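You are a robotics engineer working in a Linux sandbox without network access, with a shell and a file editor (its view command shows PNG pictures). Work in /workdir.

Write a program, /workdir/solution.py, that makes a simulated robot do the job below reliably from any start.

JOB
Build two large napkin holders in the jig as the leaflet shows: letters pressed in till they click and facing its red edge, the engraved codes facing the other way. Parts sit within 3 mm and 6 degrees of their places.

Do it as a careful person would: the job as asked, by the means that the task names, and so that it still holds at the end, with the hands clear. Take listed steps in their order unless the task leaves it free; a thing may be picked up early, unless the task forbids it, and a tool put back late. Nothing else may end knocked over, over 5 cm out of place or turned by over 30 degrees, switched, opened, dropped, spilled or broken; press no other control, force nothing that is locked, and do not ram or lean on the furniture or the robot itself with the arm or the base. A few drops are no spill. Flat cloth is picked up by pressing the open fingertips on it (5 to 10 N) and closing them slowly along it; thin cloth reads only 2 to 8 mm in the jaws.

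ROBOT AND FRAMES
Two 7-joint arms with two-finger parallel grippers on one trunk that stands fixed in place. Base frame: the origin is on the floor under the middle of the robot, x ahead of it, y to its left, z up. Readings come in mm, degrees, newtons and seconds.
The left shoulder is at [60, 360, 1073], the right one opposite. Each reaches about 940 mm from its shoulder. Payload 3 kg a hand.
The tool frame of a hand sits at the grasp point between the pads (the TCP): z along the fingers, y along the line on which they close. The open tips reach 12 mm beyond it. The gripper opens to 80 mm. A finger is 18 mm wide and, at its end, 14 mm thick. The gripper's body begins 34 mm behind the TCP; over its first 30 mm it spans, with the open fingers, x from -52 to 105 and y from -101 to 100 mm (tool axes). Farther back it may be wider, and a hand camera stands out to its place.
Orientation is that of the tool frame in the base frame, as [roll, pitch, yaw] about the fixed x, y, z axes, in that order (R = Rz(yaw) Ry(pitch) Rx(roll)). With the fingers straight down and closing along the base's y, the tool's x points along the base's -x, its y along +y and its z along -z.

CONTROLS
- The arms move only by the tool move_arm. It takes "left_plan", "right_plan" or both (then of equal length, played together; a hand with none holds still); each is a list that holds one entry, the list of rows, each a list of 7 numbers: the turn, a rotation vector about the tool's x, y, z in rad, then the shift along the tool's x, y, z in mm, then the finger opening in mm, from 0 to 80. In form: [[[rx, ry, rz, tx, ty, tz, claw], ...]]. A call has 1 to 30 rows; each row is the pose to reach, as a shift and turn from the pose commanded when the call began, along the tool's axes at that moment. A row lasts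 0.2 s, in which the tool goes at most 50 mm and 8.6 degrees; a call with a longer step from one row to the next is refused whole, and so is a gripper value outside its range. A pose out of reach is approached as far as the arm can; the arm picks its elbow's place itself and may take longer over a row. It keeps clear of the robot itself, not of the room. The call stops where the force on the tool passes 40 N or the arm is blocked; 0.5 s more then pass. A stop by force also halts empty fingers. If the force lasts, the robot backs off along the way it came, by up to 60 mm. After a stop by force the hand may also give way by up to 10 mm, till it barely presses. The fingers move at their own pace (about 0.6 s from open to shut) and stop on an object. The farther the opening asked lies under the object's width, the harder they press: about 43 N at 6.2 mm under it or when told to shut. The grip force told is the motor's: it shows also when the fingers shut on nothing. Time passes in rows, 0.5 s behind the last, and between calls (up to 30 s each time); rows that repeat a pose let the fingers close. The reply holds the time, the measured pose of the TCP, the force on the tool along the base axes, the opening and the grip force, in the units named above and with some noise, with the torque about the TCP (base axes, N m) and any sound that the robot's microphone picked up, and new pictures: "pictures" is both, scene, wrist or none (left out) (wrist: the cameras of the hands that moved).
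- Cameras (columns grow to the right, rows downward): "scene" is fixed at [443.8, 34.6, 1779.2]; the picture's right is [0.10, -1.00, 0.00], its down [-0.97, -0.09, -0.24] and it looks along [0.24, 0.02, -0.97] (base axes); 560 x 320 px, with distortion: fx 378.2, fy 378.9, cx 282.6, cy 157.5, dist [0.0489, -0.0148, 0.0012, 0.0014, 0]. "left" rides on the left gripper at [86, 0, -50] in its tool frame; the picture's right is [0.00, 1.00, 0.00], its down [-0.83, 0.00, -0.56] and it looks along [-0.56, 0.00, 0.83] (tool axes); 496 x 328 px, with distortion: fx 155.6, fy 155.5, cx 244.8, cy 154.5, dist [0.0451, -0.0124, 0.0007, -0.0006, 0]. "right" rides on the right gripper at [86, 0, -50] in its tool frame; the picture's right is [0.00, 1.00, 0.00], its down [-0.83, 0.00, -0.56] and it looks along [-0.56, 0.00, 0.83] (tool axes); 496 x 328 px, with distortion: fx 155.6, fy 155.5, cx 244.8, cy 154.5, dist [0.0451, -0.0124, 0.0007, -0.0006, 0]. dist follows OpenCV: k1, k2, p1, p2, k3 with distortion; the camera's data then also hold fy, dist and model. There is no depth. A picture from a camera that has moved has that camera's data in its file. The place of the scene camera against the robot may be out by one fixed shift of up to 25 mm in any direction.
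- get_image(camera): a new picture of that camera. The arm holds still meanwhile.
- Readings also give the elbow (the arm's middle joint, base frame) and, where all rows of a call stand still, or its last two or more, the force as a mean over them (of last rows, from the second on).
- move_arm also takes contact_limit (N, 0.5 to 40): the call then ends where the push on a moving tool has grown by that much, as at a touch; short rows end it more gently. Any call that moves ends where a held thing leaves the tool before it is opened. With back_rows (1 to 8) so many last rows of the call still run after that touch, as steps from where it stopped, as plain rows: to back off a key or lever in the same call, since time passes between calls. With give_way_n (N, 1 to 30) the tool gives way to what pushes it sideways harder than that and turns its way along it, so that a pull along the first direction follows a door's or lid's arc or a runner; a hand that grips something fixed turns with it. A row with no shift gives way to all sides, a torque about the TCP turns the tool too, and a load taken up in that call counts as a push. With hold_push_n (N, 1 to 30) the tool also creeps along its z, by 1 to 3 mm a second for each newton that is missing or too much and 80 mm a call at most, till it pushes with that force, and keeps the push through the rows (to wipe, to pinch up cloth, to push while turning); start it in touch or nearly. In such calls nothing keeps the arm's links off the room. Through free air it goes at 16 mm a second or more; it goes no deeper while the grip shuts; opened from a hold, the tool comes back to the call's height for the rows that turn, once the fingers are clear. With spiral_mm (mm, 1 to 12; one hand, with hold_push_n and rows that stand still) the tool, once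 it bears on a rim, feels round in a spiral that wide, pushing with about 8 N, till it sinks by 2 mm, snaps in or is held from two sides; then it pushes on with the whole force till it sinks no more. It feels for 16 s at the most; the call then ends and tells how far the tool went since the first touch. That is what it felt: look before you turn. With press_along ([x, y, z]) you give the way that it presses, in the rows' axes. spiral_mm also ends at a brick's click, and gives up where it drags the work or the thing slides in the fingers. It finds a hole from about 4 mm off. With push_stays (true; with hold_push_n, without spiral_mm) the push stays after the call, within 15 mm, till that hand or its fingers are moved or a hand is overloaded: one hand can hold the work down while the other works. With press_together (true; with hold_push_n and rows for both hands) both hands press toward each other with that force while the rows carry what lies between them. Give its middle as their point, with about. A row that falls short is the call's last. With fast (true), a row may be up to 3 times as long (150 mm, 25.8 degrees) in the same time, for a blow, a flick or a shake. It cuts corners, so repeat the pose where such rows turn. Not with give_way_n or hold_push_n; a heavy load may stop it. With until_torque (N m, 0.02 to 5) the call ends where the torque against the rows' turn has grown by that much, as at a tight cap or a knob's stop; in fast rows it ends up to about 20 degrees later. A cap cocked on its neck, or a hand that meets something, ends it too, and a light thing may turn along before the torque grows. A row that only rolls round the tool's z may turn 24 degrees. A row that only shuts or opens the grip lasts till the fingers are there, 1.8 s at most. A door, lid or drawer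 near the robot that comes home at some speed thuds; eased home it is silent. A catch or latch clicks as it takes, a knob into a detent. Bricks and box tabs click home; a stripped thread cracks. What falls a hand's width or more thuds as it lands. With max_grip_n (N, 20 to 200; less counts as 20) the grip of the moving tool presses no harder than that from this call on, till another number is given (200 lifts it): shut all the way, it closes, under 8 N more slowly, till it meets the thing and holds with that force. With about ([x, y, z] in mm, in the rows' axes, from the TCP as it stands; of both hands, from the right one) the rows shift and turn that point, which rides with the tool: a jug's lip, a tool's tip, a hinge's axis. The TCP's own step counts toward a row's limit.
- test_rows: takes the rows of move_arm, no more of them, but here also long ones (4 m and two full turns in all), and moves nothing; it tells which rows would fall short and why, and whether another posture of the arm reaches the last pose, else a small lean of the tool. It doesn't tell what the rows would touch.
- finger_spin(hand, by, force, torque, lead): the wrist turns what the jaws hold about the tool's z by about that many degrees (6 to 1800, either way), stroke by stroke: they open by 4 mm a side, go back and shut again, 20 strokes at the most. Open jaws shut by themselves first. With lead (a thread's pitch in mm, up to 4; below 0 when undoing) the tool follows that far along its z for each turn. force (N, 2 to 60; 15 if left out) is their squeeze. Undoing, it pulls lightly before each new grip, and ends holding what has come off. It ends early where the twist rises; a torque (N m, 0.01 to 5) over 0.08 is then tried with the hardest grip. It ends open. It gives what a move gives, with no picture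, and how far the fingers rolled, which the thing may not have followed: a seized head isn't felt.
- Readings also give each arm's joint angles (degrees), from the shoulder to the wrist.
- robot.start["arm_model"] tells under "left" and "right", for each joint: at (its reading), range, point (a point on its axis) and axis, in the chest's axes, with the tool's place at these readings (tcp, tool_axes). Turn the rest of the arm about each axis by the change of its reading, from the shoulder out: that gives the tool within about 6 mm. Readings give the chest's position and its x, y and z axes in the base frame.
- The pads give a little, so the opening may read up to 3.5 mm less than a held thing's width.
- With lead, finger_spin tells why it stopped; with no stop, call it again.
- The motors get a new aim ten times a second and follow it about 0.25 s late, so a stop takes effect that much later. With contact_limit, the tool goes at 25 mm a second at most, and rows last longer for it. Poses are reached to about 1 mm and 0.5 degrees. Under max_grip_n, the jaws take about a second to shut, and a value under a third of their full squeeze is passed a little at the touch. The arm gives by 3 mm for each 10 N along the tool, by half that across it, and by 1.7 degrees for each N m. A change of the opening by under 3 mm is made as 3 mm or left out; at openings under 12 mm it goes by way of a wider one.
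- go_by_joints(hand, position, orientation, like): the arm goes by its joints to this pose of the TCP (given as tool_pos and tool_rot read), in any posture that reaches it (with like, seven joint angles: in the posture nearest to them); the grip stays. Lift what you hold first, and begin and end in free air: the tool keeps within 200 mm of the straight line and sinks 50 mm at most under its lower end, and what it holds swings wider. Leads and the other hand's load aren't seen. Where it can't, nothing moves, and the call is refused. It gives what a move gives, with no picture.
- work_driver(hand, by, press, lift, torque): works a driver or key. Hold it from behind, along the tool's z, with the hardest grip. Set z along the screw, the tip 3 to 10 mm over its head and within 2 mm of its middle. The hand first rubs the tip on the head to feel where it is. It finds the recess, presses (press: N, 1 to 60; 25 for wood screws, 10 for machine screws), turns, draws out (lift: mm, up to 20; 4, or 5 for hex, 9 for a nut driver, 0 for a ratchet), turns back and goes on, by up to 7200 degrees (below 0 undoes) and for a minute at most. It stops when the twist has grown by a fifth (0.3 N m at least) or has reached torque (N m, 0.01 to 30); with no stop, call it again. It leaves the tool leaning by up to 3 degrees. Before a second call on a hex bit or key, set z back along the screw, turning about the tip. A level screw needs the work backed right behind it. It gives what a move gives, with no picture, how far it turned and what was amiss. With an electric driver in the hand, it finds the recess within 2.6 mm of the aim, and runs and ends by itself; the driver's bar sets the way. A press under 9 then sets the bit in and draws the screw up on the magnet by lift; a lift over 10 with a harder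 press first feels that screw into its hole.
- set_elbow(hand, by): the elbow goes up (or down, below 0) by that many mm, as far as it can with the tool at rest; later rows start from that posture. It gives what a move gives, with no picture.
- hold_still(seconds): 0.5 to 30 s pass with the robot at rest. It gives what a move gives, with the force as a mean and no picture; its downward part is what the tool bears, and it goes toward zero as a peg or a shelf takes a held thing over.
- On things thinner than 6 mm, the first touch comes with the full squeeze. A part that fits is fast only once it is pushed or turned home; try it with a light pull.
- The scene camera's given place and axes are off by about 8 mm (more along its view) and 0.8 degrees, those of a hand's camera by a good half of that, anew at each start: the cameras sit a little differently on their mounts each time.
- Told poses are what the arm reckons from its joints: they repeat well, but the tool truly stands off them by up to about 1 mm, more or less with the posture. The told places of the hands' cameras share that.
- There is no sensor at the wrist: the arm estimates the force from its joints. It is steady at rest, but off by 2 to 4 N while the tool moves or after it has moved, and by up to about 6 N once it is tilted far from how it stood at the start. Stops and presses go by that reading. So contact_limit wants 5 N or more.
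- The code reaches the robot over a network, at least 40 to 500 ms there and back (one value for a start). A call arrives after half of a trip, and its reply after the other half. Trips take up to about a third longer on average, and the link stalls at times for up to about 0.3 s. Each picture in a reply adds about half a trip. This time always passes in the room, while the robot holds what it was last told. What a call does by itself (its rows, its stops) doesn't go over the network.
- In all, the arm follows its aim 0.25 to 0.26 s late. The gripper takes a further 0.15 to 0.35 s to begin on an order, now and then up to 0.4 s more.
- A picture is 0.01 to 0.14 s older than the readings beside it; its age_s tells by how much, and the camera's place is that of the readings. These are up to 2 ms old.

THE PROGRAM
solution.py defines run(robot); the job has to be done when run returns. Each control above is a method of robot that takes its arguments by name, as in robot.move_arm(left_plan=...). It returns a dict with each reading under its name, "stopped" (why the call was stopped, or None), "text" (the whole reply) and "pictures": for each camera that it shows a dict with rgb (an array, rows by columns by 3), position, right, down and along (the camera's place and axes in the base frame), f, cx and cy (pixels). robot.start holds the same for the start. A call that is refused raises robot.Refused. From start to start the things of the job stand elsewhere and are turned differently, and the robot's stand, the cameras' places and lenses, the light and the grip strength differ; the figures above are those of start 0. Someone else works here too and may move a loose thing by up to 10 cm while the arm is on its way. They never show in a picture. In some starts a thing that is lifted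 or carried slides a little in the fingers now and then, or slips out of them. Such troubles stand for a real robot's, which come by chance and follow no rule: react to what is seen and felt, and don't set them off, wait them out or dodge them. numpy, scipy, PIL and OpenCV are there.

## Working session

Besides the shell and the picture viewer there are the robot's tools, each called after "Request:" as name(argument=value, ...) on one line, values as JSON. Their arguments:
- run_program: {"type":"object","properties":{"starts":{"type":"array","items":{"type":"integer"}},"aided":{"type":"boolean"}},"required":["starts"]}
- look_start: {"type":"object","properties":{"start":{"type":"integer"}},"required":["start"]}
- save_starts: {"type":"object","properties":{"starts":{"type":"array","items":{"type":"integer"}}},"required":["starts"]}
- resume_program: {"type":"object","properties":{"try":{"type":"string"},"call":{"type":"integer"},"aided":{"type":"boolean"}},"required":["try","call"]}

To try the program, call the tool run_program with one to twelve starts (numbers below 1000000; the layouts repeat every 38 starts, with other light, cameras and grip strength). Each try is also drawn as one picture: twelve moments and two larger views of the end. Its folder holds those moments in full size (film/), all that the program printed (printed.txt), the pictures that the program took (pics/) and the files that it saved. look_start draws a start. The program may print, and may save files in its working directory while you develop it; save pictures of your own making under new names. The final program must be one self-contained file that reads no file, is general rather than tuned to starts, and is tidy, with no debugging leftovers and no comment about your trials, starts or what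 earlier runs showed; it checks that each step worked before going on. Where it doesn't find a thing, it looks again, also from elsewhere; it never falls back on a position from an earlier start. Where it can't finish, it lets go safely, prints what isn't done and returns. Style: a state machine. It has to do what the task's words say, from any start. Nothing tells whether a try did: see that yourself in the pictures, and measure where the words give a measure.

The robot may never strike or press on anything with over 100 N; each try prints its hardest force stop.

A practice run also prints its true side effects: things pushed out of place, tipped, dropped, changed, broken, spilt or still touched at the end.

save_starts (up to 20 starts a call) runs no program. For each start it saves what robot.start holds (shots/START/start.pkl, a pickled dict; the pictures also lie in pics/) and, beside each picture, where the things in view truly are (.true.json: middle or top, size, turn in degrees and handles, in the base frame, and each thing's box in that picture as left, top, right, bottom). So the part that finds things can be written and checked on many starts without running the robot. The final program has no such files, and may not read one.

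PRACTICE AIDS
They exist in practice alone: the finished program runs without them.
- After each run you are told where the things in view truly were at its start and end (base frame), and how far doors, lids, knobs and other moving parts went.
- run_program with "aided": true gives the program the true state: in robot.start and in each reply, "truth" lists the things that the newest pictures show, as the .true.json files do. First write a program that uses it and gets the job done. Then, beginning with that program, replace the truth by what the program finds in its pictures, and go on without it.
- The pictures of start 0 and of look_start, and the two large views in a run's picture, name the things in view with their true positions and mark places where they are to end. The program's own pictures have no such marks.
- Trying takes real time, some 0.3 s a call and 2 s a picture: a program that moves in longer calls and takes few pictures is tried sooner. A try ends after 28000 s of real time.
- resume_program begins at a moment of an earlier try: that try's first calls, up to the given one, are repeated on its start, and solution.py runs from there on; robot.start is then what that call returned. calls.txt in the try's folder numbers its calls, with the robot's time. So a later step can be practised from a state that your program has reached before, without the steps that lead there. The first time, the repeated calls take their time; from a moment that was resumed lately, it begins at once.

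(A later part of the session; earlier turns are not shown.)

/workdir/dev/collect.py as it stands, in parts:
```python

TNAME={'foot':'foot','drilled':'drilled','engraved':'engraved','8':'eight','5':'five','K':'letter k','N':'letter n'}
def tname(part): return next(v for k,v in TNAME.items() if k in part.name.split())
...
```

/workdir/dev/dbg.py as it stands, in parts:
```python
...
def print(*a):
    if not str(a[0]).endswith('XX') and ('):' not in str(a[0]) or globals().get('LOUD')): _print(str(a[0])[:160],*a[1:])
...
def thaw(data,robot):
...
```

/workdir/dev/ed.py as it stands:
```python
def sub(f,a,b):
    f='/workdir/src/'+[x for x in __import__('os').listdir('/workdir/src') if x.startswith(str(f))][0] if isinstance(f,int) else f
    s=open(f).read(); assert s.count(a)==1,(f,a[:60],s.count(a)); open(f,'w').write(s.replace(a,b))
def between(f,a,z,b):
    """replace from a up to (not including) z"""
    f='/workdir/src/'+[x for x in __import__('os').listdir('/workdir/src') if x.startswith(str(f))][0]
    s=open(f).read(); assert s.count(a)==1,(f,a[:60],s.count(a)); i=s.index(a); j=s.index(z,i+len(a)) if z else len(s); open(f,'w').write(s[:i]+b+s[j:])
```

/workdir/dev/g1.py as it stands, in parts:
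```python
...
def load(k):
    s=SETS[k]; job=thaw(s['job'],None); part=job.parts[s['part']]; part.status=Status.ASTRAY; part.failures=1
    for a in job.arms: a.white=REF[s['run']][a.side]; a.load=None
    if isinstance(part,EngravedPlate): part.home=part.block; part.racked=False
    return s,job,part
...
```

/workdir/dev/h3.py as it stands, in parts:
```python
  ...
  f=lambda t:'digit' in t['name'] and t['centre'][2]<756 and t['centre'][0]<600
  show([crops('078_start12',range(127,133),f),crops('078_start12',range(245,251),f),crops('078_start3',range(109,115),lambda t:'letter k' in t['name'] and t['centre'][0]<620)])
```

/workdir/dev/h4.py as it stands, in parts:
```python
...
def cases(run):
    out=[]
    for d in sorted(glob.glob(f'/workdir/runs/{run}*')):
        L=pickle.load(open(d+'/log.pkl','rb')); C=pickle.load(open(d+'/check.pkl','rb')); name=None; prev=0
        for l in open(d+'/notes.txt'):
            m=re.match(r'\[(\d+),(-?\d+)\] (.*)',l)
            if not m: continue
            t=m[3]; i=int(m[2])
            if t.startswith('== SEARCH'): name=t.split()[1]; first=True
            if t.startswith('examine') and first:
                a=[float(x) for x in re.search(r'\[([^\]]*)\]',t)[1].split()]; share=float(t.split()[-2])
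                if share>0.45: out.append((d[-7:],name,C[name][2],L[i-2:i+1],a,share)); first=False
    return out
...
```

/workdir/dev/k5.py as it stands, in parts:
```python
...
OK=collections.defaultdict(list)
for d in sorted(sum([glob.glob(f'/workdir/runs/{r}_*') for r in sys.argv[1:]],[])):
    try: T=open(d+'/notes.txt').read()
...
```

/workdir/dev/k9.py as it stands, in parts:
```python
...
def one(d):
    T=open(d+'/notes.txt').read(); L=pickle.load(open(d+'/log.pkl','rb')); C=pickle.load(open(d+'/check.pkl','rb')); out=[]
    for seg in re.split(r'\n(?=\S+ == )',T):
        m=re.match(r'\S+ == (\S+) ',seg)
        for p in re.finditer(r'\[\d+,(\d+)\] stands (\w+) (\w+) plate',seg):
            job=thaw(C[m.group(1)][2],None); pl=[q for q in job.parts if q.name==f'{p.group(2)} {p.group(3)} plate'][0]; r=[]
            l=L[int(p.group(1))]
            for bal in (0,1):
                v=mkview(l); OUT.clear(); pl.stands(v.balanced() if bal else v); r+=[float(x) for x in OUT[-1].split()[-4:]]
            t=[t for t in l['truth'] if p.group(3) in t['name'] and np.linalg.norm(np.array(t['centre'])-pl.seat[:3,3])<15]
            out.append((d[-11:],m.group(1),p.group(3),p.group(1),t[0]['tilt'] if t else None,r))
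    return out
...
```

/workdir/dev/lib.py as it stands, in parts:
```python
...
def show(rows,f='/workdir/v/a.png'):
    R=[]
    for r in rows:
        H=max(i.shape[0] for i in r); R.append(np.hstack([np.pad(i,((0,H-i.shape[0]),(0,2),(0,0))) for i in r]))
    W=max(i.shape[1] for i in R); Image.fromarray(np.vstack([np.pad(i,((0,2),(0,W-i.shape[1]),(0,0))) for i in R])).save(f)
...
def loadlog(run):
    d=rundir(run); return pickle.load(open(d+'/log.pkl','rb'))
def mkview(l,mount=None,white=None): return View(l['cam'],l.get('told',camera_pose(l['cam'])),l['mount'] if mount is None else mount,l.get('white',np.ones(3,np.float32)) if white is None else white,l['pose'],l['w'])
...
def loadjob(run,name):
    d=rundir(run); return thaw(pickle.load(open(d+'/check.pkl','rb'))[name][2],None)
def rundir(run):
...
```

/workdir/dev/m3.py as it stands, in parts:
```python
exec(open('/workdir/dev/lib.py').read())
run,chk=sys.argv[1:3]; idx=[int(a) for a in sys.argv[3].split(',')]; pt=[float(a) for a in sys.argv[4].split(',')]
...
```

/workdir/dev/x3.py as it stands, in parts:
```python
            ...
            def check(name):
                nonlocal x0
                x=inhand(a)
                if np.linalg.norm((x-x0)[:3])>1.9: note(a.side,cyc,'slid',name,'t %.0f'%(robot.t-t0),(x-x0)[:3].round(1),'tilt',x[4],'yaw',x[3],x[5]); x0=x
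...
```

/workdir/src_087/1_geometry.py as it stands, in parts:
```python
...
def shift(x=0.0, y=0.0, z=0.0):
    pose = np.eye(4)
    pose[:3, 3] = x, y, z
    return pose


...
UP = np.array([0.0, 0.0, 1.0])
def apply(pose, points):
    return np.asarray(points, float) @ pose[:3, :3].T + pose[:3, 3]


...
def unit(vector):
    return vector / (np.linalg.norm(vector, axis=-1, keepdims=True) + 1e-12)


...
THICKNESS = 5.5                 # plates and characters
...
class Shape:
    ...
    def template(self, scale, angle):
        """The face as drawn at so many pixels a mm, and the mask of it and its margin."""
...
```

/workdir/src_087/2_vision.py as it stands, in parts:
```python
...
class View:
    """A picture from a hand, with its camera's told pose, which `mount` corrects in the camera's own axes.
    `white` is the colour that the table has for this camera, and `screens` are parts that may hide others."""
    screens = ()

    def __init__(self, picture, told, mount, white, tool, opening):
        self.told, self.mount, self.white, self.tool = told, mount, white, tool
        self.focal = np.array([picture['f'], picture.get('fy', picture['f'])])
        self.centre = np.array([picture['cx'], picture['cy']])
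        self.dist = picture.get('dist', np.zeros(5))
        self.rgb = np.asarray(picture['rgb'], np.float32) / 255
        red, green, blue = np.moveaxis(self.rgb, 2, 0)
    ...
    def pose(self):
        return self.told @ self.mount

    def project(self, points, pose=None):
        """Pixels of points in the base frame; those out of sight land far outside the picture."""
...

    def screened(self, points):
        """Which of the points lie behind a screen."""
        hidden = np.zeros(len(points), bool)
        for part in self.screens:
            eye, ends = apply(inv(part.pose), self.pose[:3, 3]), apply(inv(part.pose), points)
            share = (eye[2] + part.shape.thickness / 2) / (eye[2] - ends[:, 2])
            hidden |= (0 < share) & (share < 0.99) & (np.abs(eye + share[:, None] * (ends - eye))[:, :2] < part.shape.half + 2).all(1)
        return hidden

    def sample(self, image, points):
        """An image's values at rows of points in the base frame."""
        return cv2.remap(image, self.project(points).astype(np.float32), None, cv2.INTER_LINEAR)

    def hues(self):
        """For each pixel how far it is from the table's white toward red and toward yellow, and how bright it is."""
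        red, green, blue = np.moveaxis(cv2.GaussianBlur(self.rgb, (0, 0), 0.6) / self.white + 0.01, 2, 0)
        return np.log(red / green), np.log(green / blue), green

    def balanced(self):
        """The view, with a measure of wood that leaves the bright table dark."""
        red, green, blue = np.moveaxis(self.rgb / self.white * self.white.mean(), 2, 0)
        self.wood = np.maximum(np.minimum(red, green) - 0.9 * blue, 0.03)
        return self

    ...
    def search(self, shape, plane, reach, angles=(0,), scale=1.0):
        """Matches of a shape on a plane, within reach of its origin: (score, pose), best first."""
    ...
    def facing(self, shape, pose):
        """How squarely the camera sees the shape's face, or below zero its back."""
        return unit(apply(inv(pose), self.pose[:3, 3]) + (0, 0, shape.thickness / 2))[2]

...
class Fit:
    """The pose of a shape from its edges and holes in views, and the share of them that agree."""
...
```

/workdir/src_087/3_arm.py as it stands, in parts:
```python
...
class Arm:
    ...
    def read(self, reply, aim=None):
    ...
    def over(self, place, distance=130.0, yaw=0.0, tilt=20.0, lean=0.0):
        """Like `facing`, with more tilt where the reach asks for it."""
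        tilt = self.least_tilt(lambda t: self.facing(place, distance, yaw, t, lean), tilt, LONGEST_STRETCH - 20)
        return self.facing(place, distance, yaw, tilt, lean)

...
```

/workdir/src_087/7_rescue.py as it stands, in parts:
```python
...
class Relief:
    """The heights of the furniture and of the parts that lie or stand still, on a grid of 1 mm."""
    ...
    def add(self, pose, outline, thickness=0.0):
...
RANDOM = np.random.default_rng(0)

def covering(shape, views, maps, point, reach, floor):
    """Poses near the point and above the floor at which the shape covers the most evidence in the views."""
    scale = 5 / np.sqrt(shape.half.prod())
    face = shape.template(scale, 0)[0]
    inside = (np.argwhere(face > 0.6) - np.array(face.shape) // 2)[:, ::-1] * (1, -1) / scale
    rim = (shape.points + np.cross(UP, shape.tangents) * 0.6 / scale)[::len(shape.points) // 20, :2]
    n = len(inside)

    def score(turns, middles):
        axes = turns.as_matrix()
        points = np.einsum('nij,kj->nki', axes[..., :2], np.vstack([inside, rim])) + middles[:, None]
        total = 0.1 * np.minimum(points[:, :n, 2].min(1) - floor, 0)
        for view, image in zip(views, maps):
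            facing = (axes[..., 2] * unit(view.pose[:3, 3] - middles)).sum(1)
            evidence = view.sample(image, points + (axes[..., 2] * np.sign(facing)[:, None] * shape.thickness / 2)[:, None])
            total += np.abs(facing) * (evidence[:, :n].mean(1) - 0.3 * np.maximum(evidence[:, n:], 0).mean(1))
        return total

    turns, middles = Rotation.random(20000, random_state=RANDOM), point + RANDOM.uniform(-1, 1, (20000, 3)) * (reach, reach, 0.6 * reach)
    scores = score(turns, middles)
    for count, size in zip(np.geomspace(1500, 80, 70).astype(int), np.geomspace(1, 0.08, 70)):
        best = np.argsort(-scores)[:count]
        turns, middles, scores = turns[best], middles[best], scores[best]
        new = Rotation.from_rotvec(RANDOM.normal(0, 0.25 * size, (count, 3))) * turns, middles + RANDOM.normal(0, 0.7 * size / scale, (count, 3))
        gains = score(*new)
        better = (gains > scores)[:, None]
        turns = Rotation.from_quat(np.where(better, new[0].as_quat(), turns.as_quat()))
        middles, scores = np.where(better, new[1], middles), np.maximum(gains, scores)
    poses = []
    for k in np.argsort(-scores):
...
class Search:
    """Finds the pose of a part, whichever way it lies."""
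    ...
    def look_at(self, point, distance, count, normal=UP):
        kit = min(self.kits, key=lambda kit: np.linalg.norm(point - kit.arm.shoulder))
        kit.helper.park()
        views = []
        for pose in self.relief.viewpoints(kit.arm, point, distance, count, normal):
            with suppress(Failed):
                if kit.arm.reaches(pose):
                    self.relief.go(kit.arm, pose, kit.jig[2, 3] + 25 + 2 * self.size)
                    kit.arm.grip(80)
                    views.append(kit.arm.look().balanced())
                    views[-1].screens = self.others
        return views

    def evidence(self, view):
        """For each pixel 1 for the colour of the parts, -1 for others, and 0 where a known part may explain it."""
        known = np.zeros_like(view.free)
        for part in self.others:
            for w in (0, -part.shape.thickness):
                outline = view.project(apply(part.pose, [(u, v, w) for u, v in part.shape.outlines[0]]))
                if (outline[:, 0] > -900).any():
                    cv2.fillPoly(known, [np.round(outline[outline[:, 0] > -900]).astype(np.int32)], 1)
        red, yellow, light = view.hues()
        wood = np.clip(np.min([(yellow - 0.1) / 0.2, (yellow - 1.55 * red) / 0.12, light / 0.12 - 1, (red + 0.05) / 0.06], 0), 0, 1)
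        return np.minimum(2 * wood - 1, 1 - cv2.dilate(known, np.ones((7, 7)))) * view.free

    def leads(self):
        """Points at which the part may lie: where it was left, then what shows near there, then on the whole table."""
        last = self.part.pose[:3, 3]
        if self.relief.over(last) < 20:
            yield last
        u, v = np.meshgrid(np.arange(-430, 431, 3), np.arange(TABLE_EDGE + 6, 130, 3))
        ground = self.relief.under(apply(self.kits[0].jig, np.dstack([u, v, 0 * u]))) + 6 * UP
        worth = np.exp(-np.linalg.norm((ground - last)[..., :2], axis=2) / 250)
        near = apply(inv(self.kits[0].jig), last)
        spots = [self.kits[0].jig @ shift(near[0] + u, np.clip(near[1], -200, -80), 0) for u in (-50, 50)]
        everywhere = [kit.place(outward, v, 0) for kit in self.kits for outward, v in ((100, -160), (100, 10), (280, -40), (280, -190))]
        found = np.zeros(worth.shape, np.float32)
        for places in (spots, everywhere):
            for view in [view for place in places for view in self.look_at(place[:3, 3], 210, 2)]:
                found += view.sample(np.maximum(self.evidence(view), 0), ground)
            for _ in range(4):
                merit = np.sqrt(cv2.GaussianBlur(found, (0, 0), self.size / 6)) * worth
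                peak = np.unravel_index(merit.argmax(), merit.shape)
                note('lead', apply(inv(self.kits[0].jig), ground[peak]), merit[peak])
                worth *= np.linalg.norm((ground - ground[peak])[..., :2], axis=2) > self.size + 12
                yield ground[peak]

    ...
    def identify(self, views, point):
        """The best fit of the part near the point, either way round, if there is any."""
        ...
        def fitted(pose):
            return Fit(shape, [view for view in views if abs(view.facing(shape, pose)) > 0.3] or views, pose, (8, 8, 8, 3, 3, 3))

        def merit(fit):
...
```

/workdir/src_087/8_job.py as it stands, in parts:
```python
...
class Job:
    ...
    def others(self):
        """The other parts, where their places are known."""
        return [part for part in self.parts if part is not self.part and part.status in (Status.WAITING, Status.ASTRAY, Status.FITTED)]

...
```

View /workdir/v/a.png

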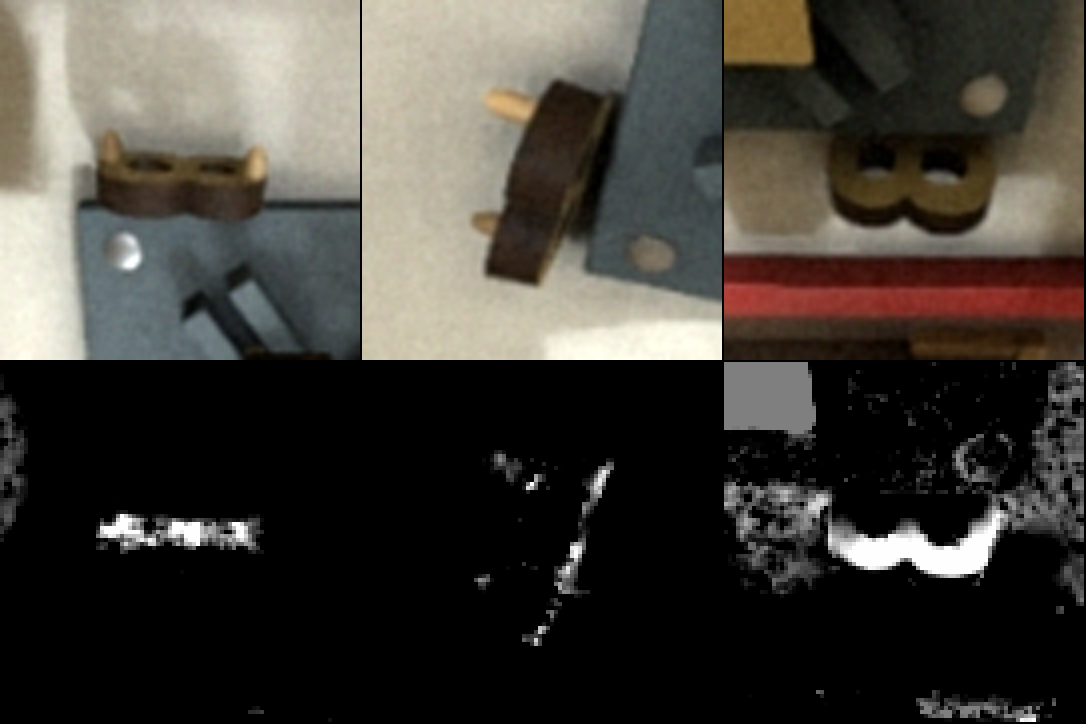

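```bash
cd /workdir; sed -n 130,235p src/2_vision.py; grep -n "class Shape" -A48 src/1_geometry.py | head -70
```

```text
        along = self.project(apply(pose, points + 0.5 * shape.tangents[chosen])) - pixels
        along /= np.linalg.norm(along, axis=1, keepdims=True) + 1e-9
        normals = np.c_[along[:, 1], -along[:, 0]] * (-1 if behind else 1)
        offsets = np.arange(-reach - 1.5, reach + 1.51, 0.25)
        rays = pixels[:, None] + offsets[None, :, None] * normals[:, None]
        visible = self.sees(pixels) & self.sees(pixels - 2 * normals) & self.sees(pixels + normals) & ~self.screened(apply(pose, points))
        if shape.bright_walls:
            visible &= np.cross(shape.tangents[chosen], apply(inv(pose), self.pose[:3, 3]) - points)[:, 2] < 5
        image = getattr(self, shape.channel)
        profile = np.mean([map_coordinates(image, np.moveaxis((rays + d * along[:, None])[..., ::-1], 2, 0), order=1, mode='nearest')
                           for d in (-0.7, 0, 0.7)], 0)
        fall = -4 * gaussian_filter1d(profile, 2.2, axis=1, order=1, mode='nearest')
        peak = 6 + (fall * np.exp(-0.5 * (offsets / (1.2 * reach)) ** 2))[:, 6:-6].argmax(1)
        rows = np.arange(len(points))
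        for _ in range(2):
            peak += np.sign(fall[rows, peak + 1] - fall[rows, peak - 1]).astype(int) * (
                np.maximum(fall[rows, peak + 1], fall[rows, peak - 1]) > fall[rows, peak])
        a, b, c = (fall[rows, peak + k] for k in (-1, 0, 1))
        offset = offsets[peak] + 0.125 * (c - a) / np.maximum(2 * b - a - c, 1e-6)
        strong = np.percentile(b[visible], 75) if visible.any() else 1.0
        found = visible & (b >= np.maximum(a, c)) & (b > max(0.012, 0.25 * strong))
        seen = pixels + offset[:, None] * normals
        return (points[found], seen[found], normals[found], np.minimum(b[found] / strong, 1)), visible.sum()

    def spots(self, points, pose, reach):
        """Where dark holes are seen, in the form of `edges`, as two marks each."""
        found, seen = [], []
        for point, pixel in zip(points, self.project(apply(pose, points))):
            radius = 1.6 * self.focal[0] / np.linalg.norm(apply(pose, point) - self.pose[:3, 3])
            n = int(reach + radius + 5)
            if not self.sees(pixel + np.array(box(0, 0, 2 * radius + 5, 2 * radius + 5))).all():
                continue
            corner = np.round(pixel) - n
            patch = cv2.getRectSubPix(self.light, (2 * n + 1, 2 * n + 1), tuple(np.round(pixel)))
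            dark = 1 - patch / np.maximum(cv2.morphologyEx(cv2.GaussianBlur(patch, (0, 0), 0.7), cv2.MORPH_CLOSE, np.ones((int(radius + 3) * 2 + 1,) * 2)), 0.02)
            grid = np.dstack(np.meshgrid(np.arange(2 * n + 1), np.arange(2 * n + 1)))
            smooth = cv2.GaussianBlur(dark, (0, 0), 0.5 * radius)
            at = grid.reshape(-1, 2)[(smooth * (np.linalg.norm(grid - n, axis=2) <= reach + 1)).argmax()]
            depth = dark[at[1], at[0]]
            if depth < 0.2:
                continue
            for _ in range(3):
                weight = np.clip(dark - 0.4 * depth, 0, None) * (np.linalg.norm(grid - at, axis=2) < radius + 2)
                at = (weight[..., None] * grid).sum((0, 1)) / weight.sum()
            found += [point] * 2
            seen += [corner + at] * 2
        return (np.reshape(found, (-1, 3)), np.reshape(seen, (-1, 2)), np.tile(np.eye(2), (len(found) // 2, 1)), np.full(len(found), 6.0))

    def match_holes(self, holes, guess, reach, spread):
        """The pose near the guess at which a pattern of holes falls on dark dots."""
        scale, half = 2.0, np.abs(holes[:, :2]).max(0) + reach + 8
        image, seen = self.flatten(self.light, guess, half, scale)
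        around = cv2.morphologyEx(cv2.GaussianBlur(image, (0, 0), 1.0), cv2.MORPH_CLOSE, np.ones((17, 17)))
        dark = cv2.GaussianBlur(1 - image / np.maximum(around, 0.02), (0, 0), 1.6)
        dark -= np.max([cv2.morphologyEx(dark, cv2.MORPH_OPEN, bar) for bar in BARS], 0)
        dark *= cv2.erode(seen.astype(np.uint8), np.ones((9, 9)))
        rows, columns = np.nonzero((dark == cv2.dilate(dark, np.ones((9, 9)))) & (dark > 0.08))
        if len(rows) < 3:
            return guess
        dots = np.c_[columns - image.shape[1] // 2, image.shape[0] // 2 - rows, 0 * rows] / scale
        worth = np.minimum(dark[rows, columns] / 0.25, 1)

        def merit(pose):
            return (worth * np.exp(-(cdist(apply(pose, holes), dots) / 3) ** 2)).max(1).sum()

        turned = [turn('z', angle) for angle in np.arange(-12, 13, 3)]
        tries = [shift(*(dot - hole)) @ pose for pose in turned for hole in apply(pose, holes) for dot in dots
                 if np.linalg.norm(dot - hole) <= reach]
        if not tries:
            return guess
        distances = cdist(apply(max(tries, key=merit), holes), dots)
        paired = distances.min(1) < 5
        pixels = self.project(apply(guess, dots[distances.argmin(1)[paired]]))
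        x = np.zeros(6)
        for tolerance in (50.0, 2.0):
            x = solve(lambda x: (pixels - self.project(apply(guess @ from_vector(x), holes[paired]))).ravel(), np.ones(pixels.size), x, spread, tolerance)
        return guess @ from_vector(x)

    def misses(self, marks, pose, camera=None):
        points, pixels, normals, _ = marks
        return ((pixels - self.project(apply(pose, points), camera)) * normals).sum(1)


def solve(misses, weights, start, spread, scale):
    """Robust least squares. `spread` is how far each unknown may be expected to lie from zero."""
    x, spread = np.array(start, float), np.asarray(spread, float)
    for _ in range(4):
        r = misses(x)
        slopes = np.array([(misses(x + step) - r) * 100 for step in np.eye(len(x)) / 100]).T
        w = weights / (1 + (r / scale) ** 2) ** 2 / 0.3 ** 2
        x -= np.linalg.solve(slopes.T @ (w[:, None] * slopes) + np.diag(spread ** -2), slopes.T @ (w * r) + x / spread ** 2)
    return x


FLAT = (0.02, 0.02, 10, 10, 10, 0.02)           # spreads: turns about and shifts along u, v, w
LYING = (0.15, 0.15, 10, 10, 10, 0.5)
FREE = (3, 3, 10, 10, 10, 4)


class Fit:
    """The pose of a shape from its edges and holes in views, and the share of them that agree."""

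    def __init__(self, shape, views, guess, spread=LYING, reach=4.0, where=None, holes=None):
        chosen = np.ones(len(shape.points), bool) if where is None else where(shape.points, shape.tangents)
        holes = shape.holes if holes is None else np.reshape(holes, (-1, 3))
        x = np.zeros(7)
120:class Shape:
121-    """A flat face: bright inside its clockwise outlines and dark inside the others.
122-
123-    `channel` names the colour that it is bright in. With `bright_walls` its sides have that
124-    colour too, so that only the edges which face away from a camera tell where it is.
125-    """
126-
127-    def __init__(self, outlines, step, holes=(), margin=4.0, channel='wood', bright_walls=False, thickness=THICKNESS):
128-        self.outlines = [np.array(outline, float) for outline in outlines]
129-        self.holes = np.array([(u, v, 0.0) for u, v in holes]).reshape(-1, 3)
130-        self.half = np.abs(np.vstack(self.outlines)).max(0)
131-        self.step, self.margin, self.channel, self.bright_walls = step, margin, channel, bright_walls
132-        self.thickness = thickness
133-        self.flip = shift(0, 0, -thickness) @ turn('y', 180)        # from the face's frame to the back's, and back
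134-        points, tangents = [], []
135-        for outline in self.outlines:
136-            for a, b in zip(outline, np.roll(outline, -1, 0)):
137-                length = np.linalg.norm(b - a)
138-                inset = 0.8 if length > 5 else 0.0
139-                count = max(1, round((length - 2 * inset) / step))
140-                for t in inset + (np.arange(count) + 0.5) / count * (length - 2 * inset):
141-                    points.append([*(a + (b - a) * t / length), 0.0])
142-                    tangents.append([*((b - a) / length), 0.0])
143-        self.points, self.tangents = np.array(points), np.array(tangents)
144-
145-    def template(self, scale, angle):
146-        """The face as drawn at so many pixels a mm, and the mask of it and its margin."""
147-        outlines = [o @ turn('z', angle)[:2, :2].T * (scale, -scale) for o in self.outlines]
148-        half = np.ceil(np.abs(np.vstack(outlines)).max(0) + self.margin * scale).astype(int)
149-        size = 4 * (2 * half + 1)
150-        face = np.zeros(size[::-1], np.uint8)
151-        cv2.fillPoly(face, [np.round(4 * (o + half) + 1.5).astype(np.int32) for o in outlines], 255)
152-        face = cv2.resize(face, None, fx=0.25, fy=0.25, interpolation=cv2.INTER_AREA)
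153-        mask = np.zeros_like(face)
154-        hull = cv2.convexHull(np.round(np.vstack(outlines) + half).astype(np.int32))
155-        cv2.fillPoly(mask, [hull], 1)
156-        cv2.polylines(mask, [hull], True, 1, max(1, round(2 * self.margin * scale)))
157-        return face.astype(np.float32) / 255, mask.astype(np.float32)
158-
159-
160-PLATE_OUTLINE = mirrored([(63, PLATE_TOP), (69, 54.3), (73.4, 49.9), (75, 43.9), (75, SHOULDER),
161-                          (55.5, SHOULDER), (55.5, TAB_END), (28.5, TAB_END), (28.5, SHOULDER)])
162-DRILLED = Shape([PLATE_OUTLINE], 3.0, holes=[
163-    (-35.75, 49.1), (-5.9, 0.25), (1.85, 49.1), (36.8, 0.15), (-26.15, -9.3),
164-    (-20.15, -32.45), (-8.75, -8.85), (4.2, -31.65), (18.85, -9.3), (24.85, -32.45)])
165-ENGRAVED = Shape([PLATE_OUTLINE], 3.0)
166-SHADED = Shape([PLATE_OUTLINE], 3.0, channel='tint')        # an upright plate before a bright background
167-FOOT = Shape([box(0, 0, 150, FOOT_WIDTH)] + [
168-    box(a * SLOT_U, b * SLOT_V, 27.2, 5.6)[::-1] for a in (-1, 1) for b in (-1, 1)], 2.5, thickness=FOOT_THICKNESS)
```

```bash
cd /workdir; sed -n 235,256p src/2_vision.py; cat > dev/b0.py <<'E'
# collect cases: close views of an astray character, with the true centre
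exec(open('/workdir/dev/lib.py').read())
import re,os
cases=[]
for d in sorted(sum([glob.glob(f'/workdir/runs/{r}_*') for r in sys.argv[1:]],[])):
    try: C=pickle.load(open(d+'/check.pkl','rb')); L=pickle.load(open(d+'/log.pkl','rb'))
    except Exception as e: continue
    names=list(C); lines=open(d+'/notes.txt').read().split('\n')
    for k,n in enumerate(names):
        if not n.startswith('SEARCH') or 'plate' in n or 'foot' in n: continue
        c0=C[n][0]; c1=C[names[k+1]][0] if k+1<len(names) else 1e9
        try: job=thaw(C[n][2],None)
        except Exception as e: continue
        part=job.part; word={'8':'eight','5':'five','K':'letter k','N':'letter n'}[part.name[-1]]
        known=[o.pose[:3,3] for o in job.others() if isinstance(o,Character)]
        views=[(i,l) for i,l in enumerate(L) if c0<l['call']<=c1 and l['truth']]
        T=[t for i,l in views for t in l['truth'] if word in t['name'] and all(np.linalg.norm(np.subtract(t['centre'],p))>9 for p in known)]
        if not T: continue
        t=T[0]; c=np.array(t['centre'])
        near=[i for i,l in views if np.linalg.norm(mkview(l).pose[:3,3]-c)<205 and any(x['centre']==t['centre'] for x in l['truth'])]
        # groups of three consecutive views that follow a lead near the part
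        marks=[(int(m[1]),int(m[2]),m[3]) for m in (re.match(r'\[(\d+),(-?\d+)\] (.*)',l) for l in lines) if m and c0<=int(m[1])<=c1]
        starts=[]
        if Relief(job.kits,job.others()).over(part.pose[:3,3])<20 and np.linalg.norm(part.pose[:3,3]-c)<30 and views: starts.append((views[0][0]-1,part.pose[:3,3]))
        for call,idx,txt in marks:
            if txt.startswith('lead'):
                p=apply(job.kits[0].jig,[float(x) for x in re.search(r'\[(.*)\]',txt)[1].split()])
                if np.linalg.norm(p-c)<30: starts.append((idx,p))
        if starts:
            idx,p=starts[0]; ids=[i for i,l in views if idx<i<=idx+3]
            if ids: cases.append(dict(run=os.path.basename(d),chk=n,state=C[n][2],views=[L[i] for i in ids],ids=ids,point=p,truth=t))
pickle.dump(cases,open('/workdir/dev/cases.pkl','wb')); print(len(cases))
E
time python3 dev/b0.py 078 079 085 087
```

```text
        x = np.zeros(7)
        for r in [r for r in (10.0, 6.0, 4.0, 2.5) if r <= reach] + [1.5, 1.5]:
            pose = guess @ from_vector(x)
            edges, sought = zip(*(view.edges(shape, pose, r, chosen) for view in views))
            spots = [view.spots(holes[:len(holes) * (r <= 4)] - (0, 0, shape.thickness * (view.facing(shape, pose) < 0)), pose, r) for view in views]
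            self.marks = [tuple(np.concatenate(pair) for pair in zip(e, s)) for e, s in zip(edges, spots)]
            is_edge = np.concatenate([np.r_[np.ones(len(e[0])), np.zeros(len(s[0]))] for e, s in zip(edges, spots)])

            def misses(x):
                pose = guess @ from_vector(x)
                return np.concatenate([view.misses(m, pose) for view, m in zip(views, self.marks)]) - x[6] * is_edge

            x = solve(misses, np.concatenate([m[3] for m in self.marks]), x, (*spread, 0.15), 0.5 * r)
        self.pose, self.bloom = guess @ from_vector(x), x[6]
        good = np.abs(misses(x)) < 0.7
        self.share = (good * is_edge).sum() / max(sum(sought), 0.3 * chosen.sum() * len(views), 1)
        self.holes = int((good * (1 - is_edge)).sum()) // 2
        self.scatter = np.median(np.abs(misses(x))) if len(good) else np.inf


def calibrate(sightings, height=None):
    """The mount that makes views agree, the things' poses and the scatter in pixels that is left.
471
real	3m31.660s
user	4m16.403s
sys	0m4.484s
```

```bash
cd /workdir; cat > dev/b1.py <<'E'
import pickle,numpy as np
C=pickle.load(open('/workdir/dev/cases.pkl','rb')); keep=[]; seen=set()
for c in C:
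    t=c['truth']; key=(c['run'],t['name'],tuple(np.round(np.array(t['centre'])/4)),round(t['tilt']/15))
    if key in seen: continue
    seen.add(key); keep.append(c)
odd=[c for c in keep if 8<c['truth']['tilt']<172]; down=[c for c in keep if c['truth']['tilt']>=172]; up=[c for c in keep if c['truth']['tilt']<=8]
print(len(keep),len(odd),len(down),len(up))
r=np.random.default_rng(0)
sel=odd+[up[i] for i in r.permutation(len(up))[:15]]+down[:10]
for c in sel:
    for v in c['views']: v['truth']=None
pickle.dump(sel,open('/workdir/dev/cases2.pkl','wb')); print(len(sel)); print(sorted(c['truth']['tilt'] for c in odd))
E
python3 dev/b1.py; cat > dev/b2.py <<'E'
exec(open('/workdir/dev/lib.py').read())
import warnings,time; warnings.filterwarnings('ignore')
from multiprocessing import Pool
cv2.setNumThreads(1)
C=pickle.load(open('/workdir/dev/cases2.pkl','rb'))
def setup(c):
    job=thaw(c['state'],None); S=Search(job.part,job.kits,job.others()); V=[mkview(l).balanced() for l in c['views']]
    for v in V: v.screens=S.others; v.relief=S.relief
    return job,S,V
def one(k):
    global RANDOM; RANDOM=np.random.default_rng(0)
    c=C[k]; job,S,V=setup(c); t=c['truth']; t0=time.time()
    fit=S.identify(V,c['point'])
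    if not fit: return k,None,None,None,0,time.time()-t0,None
    e=np.linalg.norm(apply(fit.pose,(0,0,-THICKNESS/2))-t['centre']); tilt=np.degrees(np.arccos(np.clip(fit.pose[2,2],-1,1)))
    return k,e,tilt-t['tilt'],fit.share,len(fit.marks),time.time()-t0,fit.pose
if __name__=='__main__':
    ks=[int(a) for a in sys.argv[2].split(',')] if len(sys.argv)>2 else range(len(C))
    with Pool(2) as p: R=p.map(one,ks,1)
    pickle.dump(R,open(f'/workdir/dev/b2_{sys.argv[1]}.pkl','wb')); ok=0
    for k,e,dt,share,n,t,_ in R:
        good=e is not None and e<3.5 and abs(dt)<12; ok+=good
        if not good or share<0.58: print(k,C[k]['run'],C[k]['chk'][7:],C[k]['truth']['tilt'],'none' if e is None else '%s e%.1f dt%.0f s%.2f n%d'%('ok ' if good else 'BAD',e,dt,share,n))
    print(ok,'of',len(R),'time %.1f'%np.mean([r[5] for r in R]),'share %.2f'%np.mean([r[3] or 0 for r in R]))
E
OMP_NUM_THREADS=1 timeout 560 python3 dev/b2.py base
```

```text
393 101 26 266
126
[9, 9, 9, 9, 9, 9, 9, 9, 9, 9, 9, 9, 9, 9, 9, 9, 9, 9, 9, 9, 10, 10, 10, 11, 11, 12, 12, 12, 12, 13, 13, 13, 14, 15, 15, 15, 15, 15, 16, 16, 17, 17, 17, 17, 17, 17, 17, 17, 17, 17, 17, 17, 17, 17, 22, 22, 23, 23, 23, 23, 23, 23, 24, 24, 24, 24, 24, 24, 24, 24, 24, 33, 34, 37, 39, 63, 67, 85, 90, 90, 90, 90, 90, 90, 90, 90, 90, 90, 90, 90, 103, 128, 149, 153, 157, 160, 164, 164, 166, 167, 171]
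23 078_start7 left_5 90 BAD e4.3 dt-2 s0.83 n1
28 079_start1 left_last_8 16 BAD e29.2 dt-10 s0.15 n3
55 079_start20 right_N++++++ 63 BAD e53.3 dt94 s0.24 n2
79 085_start3 right_first_8++ 90 ok  e1.1 dt3 s0.46 n2
90 087_start46 right_first_8 90 none
99 087_start57 left_first_8 90 BAD e10.6 dt-1 s0.62 n1
103 085_start36 right_N+ 0 BAD e3.7 dt0 s0.89 n3
120 of 126 time 1.9 share 0.88
```

```bash
cd /workdir; cat > dev/b3.py <<'E'
exec(open('/workdir/dev/b2.py').read().split("if __name__")[0])
import os
if os.path.exists('/workdir/dev/bx.py'): exec(open('/workdir/dev/bx.py').read())
rows=[]; ks=[int(a) for a in sys.argv[1].split(',')]; R=pickle.load(open(f'/workdir/dev/b2_{sys.argv[2]}.pkl','rb')) if len(sys.argv)>2 else None
for k in ks:
    c=C[k]; job,S,V=setup(c); row=[]
    for v in V:
        x,y=v.project(np.array([c['truth']['centre']]))[0].astype(int); r=36
        def crop(im,inter): return cv2.resize(cv2.getRectSubPix(im,(2*r,2*r),(x+.5,y+.5)),None,fx=3,fy=3,interpolation=inter)
        im=crop(np.clip(v.rgb**0.7*270,0,255).astype(np.uint8),cv2.INTER_CUBIC)
        P=[q[6] for q in R or [] if q[0]==k and q[6] is not None]
        for pose in P:
            for p in v.project(apply(pose,job.part.shape.points-(0,0,THICKNESS*(v.facing(job.part.shape,pose)<0)))): cv2.circle(im,tuple(int(a) for a in (p-(x-r+.5,y-r+.5))*3),0,(0,255,255))
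        row.append(im); row.append(crop(show_map(S,v),cv2.INTER_NEAREST))
    cv2.putText(row[0],str(k),(3,14),0,.5,(0,255,255)); rows.append(row)
show(rows)
E
cat > dev/bx.py <<'E'
def show_map(S,v):
    red,yellow,light=v.hues()
    return np.clip(np.dstack([(red+.1)/.7,(yellow+.1)/1.2,light/.6])*255,0,255).astype(np.uint8)
E
python3 - <<'E'
import pickle
C=pickle.load(open('/workdir/dev/cases2.pkl','rb')); print([k for k,c in enumerate(C) if 60<c['truth']['tilt']<130])
E
python3 dev/b3.py 23,55,79,90,99 base
```

```text
[7, 9, 13, 18, 23, 37, 55, 62, 66, 70, 71, 75, 77, 79, 90, 94, 99]
```

View /workdir/v/a.png

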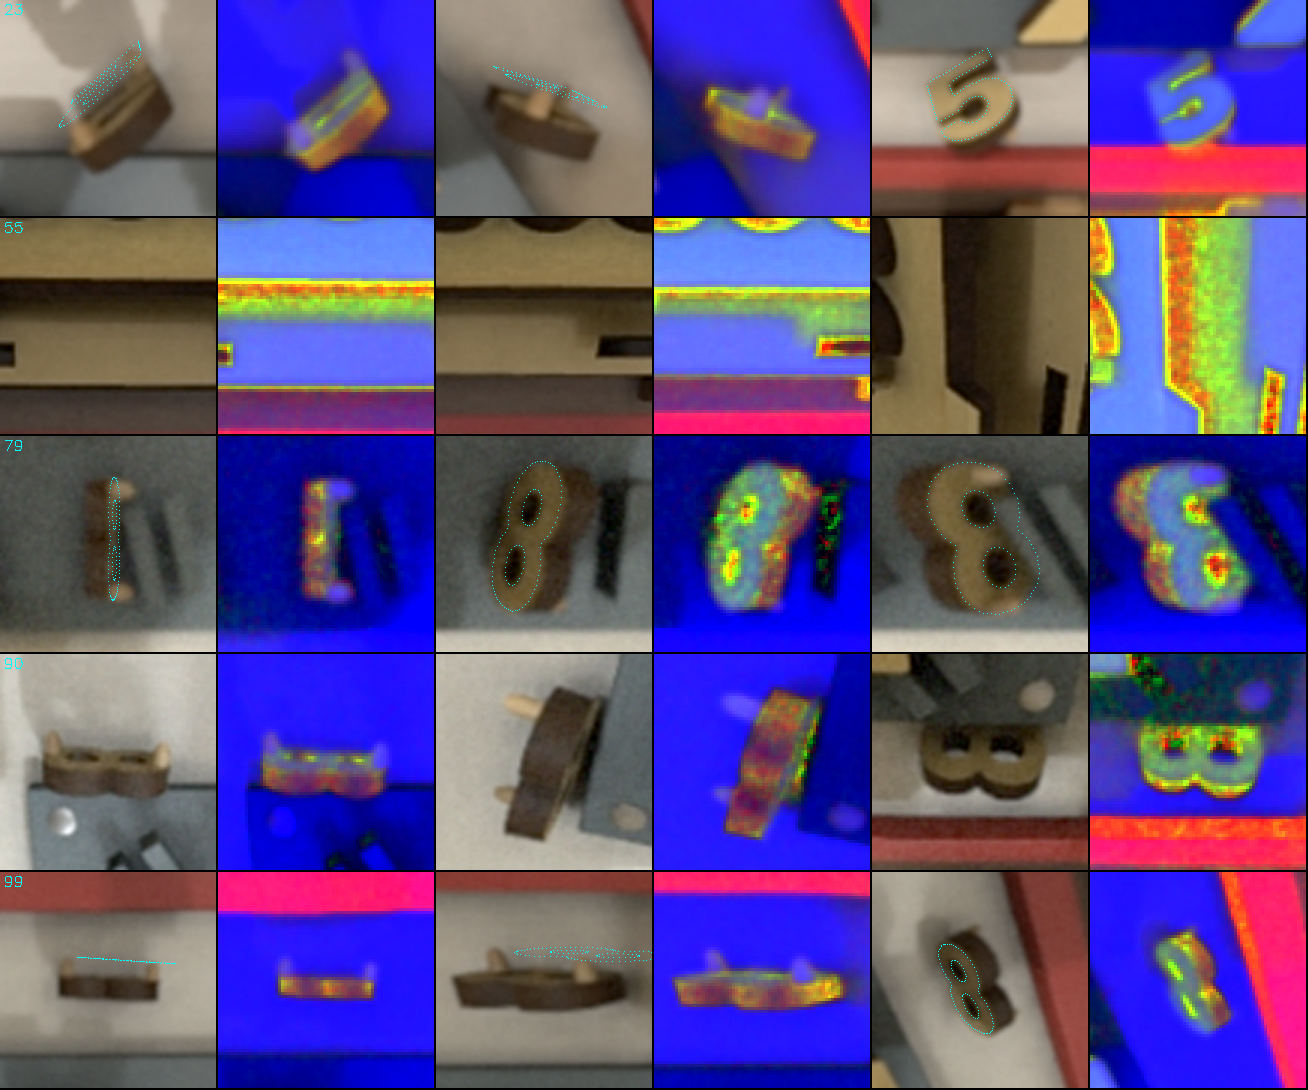

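```bash
cd /workdir; cat > /tmp/e1.py <<'E'
exec(open('/workdir/dev/ed.py').read())
between(7,'def covering(','    turns, middles = Rotation.random','''def covering(shape, views, maps, point, reach, floor):
    """Poses near the point and above the floor at which the shape's face and walls cover the most evidence in the views."""
    scale = 5 / np.sqrt(shape.half.prod())
    face = shape.template(scale, 0)[0]
    inside = (np.argwhere(face > 0.6) - np.array(face.shape) // 2)[:, ::-1] * (1, -1) / scale
    walls, outward = (a[::len(a) // 20, :2] for a in (shape.points, np.cross(UP, shape.tangents)))
    spots, n, m = np.vstack([inside, walls + outward * 0.6 / scale, walls]), len(inside), len(walls)

    def score(turns, middles):
        axes = turns.as_matrix()
        points = spots @ axes[..., :2].swapaxes(1, 2) + middles[:, None]
        total = 0.1 * np.minimum(points[:, :n, 2].min(1) - floor, 0)
        for view, (faces, bodies) in zip(views, maps):
            eye = np.einsum('nij,ni->nj', axes, unit(view.pose[:3, 3] - middles))
            evidence = view.sample(faces, points[:, :-m] + (axes[..., 2] * np.sign(eye[:, 2:]) * shape.thickness / 2)[:, None])
            total += np.abs(eye[:, 2]) * (evidence[:, :n].mean(1) - 0.3 * np.maximum(evidence[:, n:], 0).mean(1))
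            showing = np.maximum(eye[:, :2] @ outward.T, 0) * 0.5 * scale * shape.thickness
            for w in (-0.3, 0.3):
                total += (showing * view.sample(bodies, points[:, -m:] + w * shape.thickness * axes[:, None, :, 2])).mean(1) / 2
        return total

''')
between(7,'    def evidence(self, view):','        known = np.zeros_like','''    def evidence(self, view):
        """Maps of the colour of the parts' faces, and of that or their walls': 1 for it, -1 for others,
        and 0 where a known part may explain it."""
''')
between(7,'        wood = np.clip(np.min([(yellow','    def leads(self):','''        face = np.min([(yellow - 0.1) / 0.2, (yellow - 1.55 * red) / 0.12, light / 0.07 - 1, (red + 0.05) / 0.06], 0)
        wall = np.min([(red + yellow - 0.2) / 0.15, (yellow - 0.2 * red) / 0.08, red / 0.1, light / 0.025 - 1], 0)
        unknown = 1 - cv2.dilate(known, np.ones((7, 7)))
        return [np.minimum(np.clip(2 * colour - 1, -1, 1), unknown) * view.free for colour in (face, np.maximum(face, wall))]

''')
sub(7,"np.maximum(self.evidence(view), 0)","np.maximum(self.evidence(view)[0], 0)")
sub(7,"views[-1].screens = self.others","views[-1].relief = self.relief")
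between(2,'    def screened(self, points):','    def sample(','''    def screened(self, points):
        """Which of the points lie behind something in the relief."""
        if not self.relief:
            return np.zeros(len(points), bool)
        rays = points + np.arange(4, 120, 3)[:, None, None] * unit(self.pose[:3, 3] - points)
        return self.relief.over(rays).min(0) < -1.5

''')
sub(2,"and `screens` are parts that may hide others.\"\"\"\n    screens = ()","and `relief`, if given, is what may hide a part.\"\"\"\n    relief = None")
E
python3 /tmp/e1.py; cat > dev/bx.py <<'E'
def show_map(S,v):
    a,b=S.evidence(v)
    return np.clip(np.dstack([b+1,a+1,0*a])*127,0,255).astype(np.uint8)
E
OMP_NUM_THREADS=1 timeout 560 python3 dev/b2.py w1
```

```text
23 078_start7 left_5 90 BAD e4.3 dt-3 s0.86 n1
28 079_start1 left_last_8 16 BAD e24.5 dt13 s0.10 n3
55 079_start20 right_N++++++ 63 BAD e32.5 dt-11 s0.04 n3
79 085_start3 right_first_8++ 90 ok  e1.1 dt3 s0.48 n2
90 087_start46 right_first_8 90 ok  e1.8 dt-4 s0.48 n1
99 087_start57 left_first_8 90 BAD e10.5 dt-0 s0.63 n1
103 085_start36 right_N+ 0 BAD e3.7 dt0 s0.89 n3
121 of 126 time 1.8 share 0.88
```

```bash
cd /workdir; sed -i 's/for pose in P:/for pose in (P if not os.environ.get("COV") else covering(job.part.shape,V,[S.evidence(v) for v in V],c["point"],10+S.size\/2,job.kits[0].jig[2,3]+TABLE)[:1]):/' dev/b3.py; COV=1 python3 dev/b3.py 23,28,90,99,103 w1
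```

```text
(no output)
```

View /workdir/v/a.png

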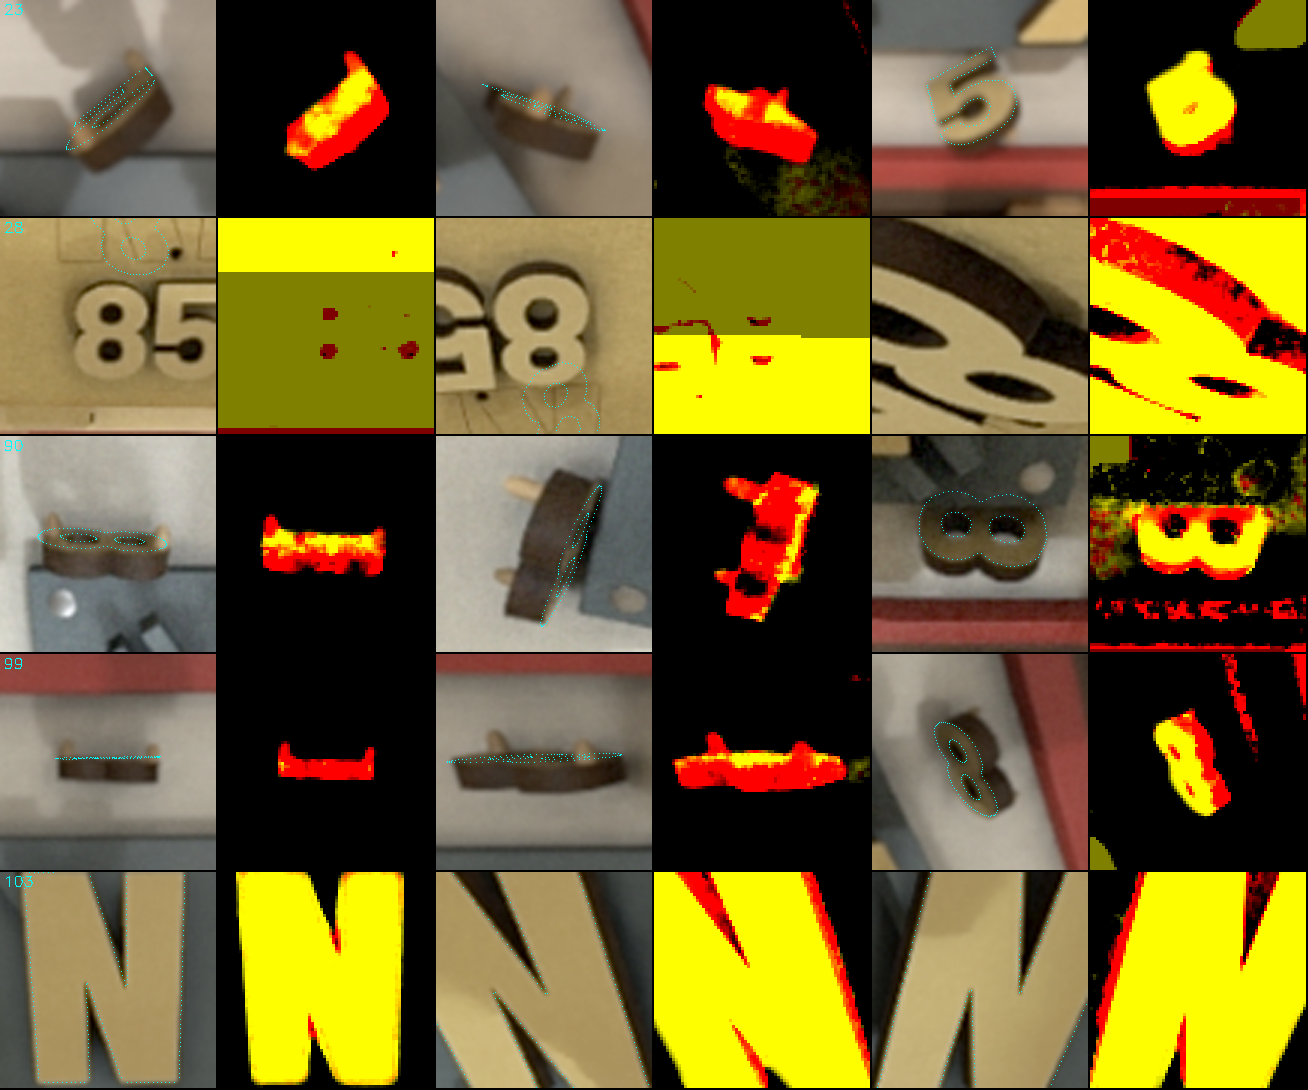

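```bash
cd /workdir; cat > /tmp/e1.py <<'E'
exec(open('/workdir/dev/ed.py').read())
sub(7,'''            return Fit(shape, [view for view in views if abs(view.facing(shape, pose)) > 0.3] or views, pose, (8, 8, 8, 3, 3, 3))
''','''            facing = [view for view in views if abs(view.facing(shape, pose)) > 0.3] or views
            fit = Fit(shape, facing, pose, (8, 8, 8, 3, 3, 3))
            if len(facing) == 1:            # one view tells little of the distance
                ray = unit((pose - facing[0].pose)[:3, 3])
                fit.pose = shift(*ray * ((pose - fit.pose)[:3, 3] @ ray)) @ fit.pose
            return fit
''')
E
python3 /tmp/e1.py; cat > dev/b4.py <<'E'
# false leads, and whole searches
exec(open('/workdir/dev/lib.py').read())
import re,os
false=[]; wide=[]
T={(c['run'],c['chk']):c['truth'] for c in pickle.load(open('/workdir/dev/cases.pkl','rb'))}
for run in sorted({r for r,_ in T}):
    d='/workdir/runs/'+run; lines=open(d+'/notes.txt').read().split('\n')
    if not any('] lead' in l for l in lines): continue
    C=pickle.load(open(d+'/check.pkl','rb')); L=pickle.load(open(d+'/log.pkl','rb')); names=list(C)
    for l in L: l['truth']=None
    for k,n in enumerate(names):
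        if (run,n) not in T: continue
        t=T[run,n]; c0=C[n][0]; c1=C[names[k+1]][0] if k+1<len(names) else 1e9; job=thaw(C[n][2],None)
        marks=[(int(m[1]),int(m[2]),m[3]) for m in (re.match(r'\[(\d+),(-?\d+)\] (.*)',l) for l in lines) if m and c0<=int(m[1])<=c1]
        leads=[(idx,apply(job.kits[0].jig,[float(x) for x in re.search(r'\[(.*)\]',txt)[1].split()])) for call,idx,txt in marks if txt.startswith('lead')]
        if leads: wide.append(dict(run=run,chk=n,state=C[n][2],views=[l for l in L[max(leads[0][0]-3,0):leads[0][0]+1] if l['call']>c0],truth=t))
        for idx,p in leads:
            if np.linalg.norm(p-t['centre'])>45: false.append(dict(run=run,chk=n,state=C[n][2],views=[l for l in L[idx+1:idx+4] if l['call']<=c1],point=p,truth=t))
pickle.dump(false,open('/workdir/dev/false.pkl','wb')); pickle.dump(wide,open('/workdir/dev/wide.pkl','wb')); print(len(false),len(wide))
E
python3 dev/b4.py; OMP_NUM_THREADS=1 timeout 560 python3 dev/b2.py w2
```

```text
111 81
28 079_start1 left_last_8 16 BAD e24.5 dt13 s0.10 n3
55 079_start20 right_N++++++ 63 BAD e32.5 dt-11 s0.04 n3
79 085_start3 right_first_8++ 90 ok  e1.1 dt3 s0.48 n2
90 087_start46 right_first_8 90 ok  e2.0 dt-4 s0.48 n1
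103 085_start36 right_N+ 0 BAD e3.7 dt0 s0.89 n3
123 of 126 time 1.8 share 0.88
```

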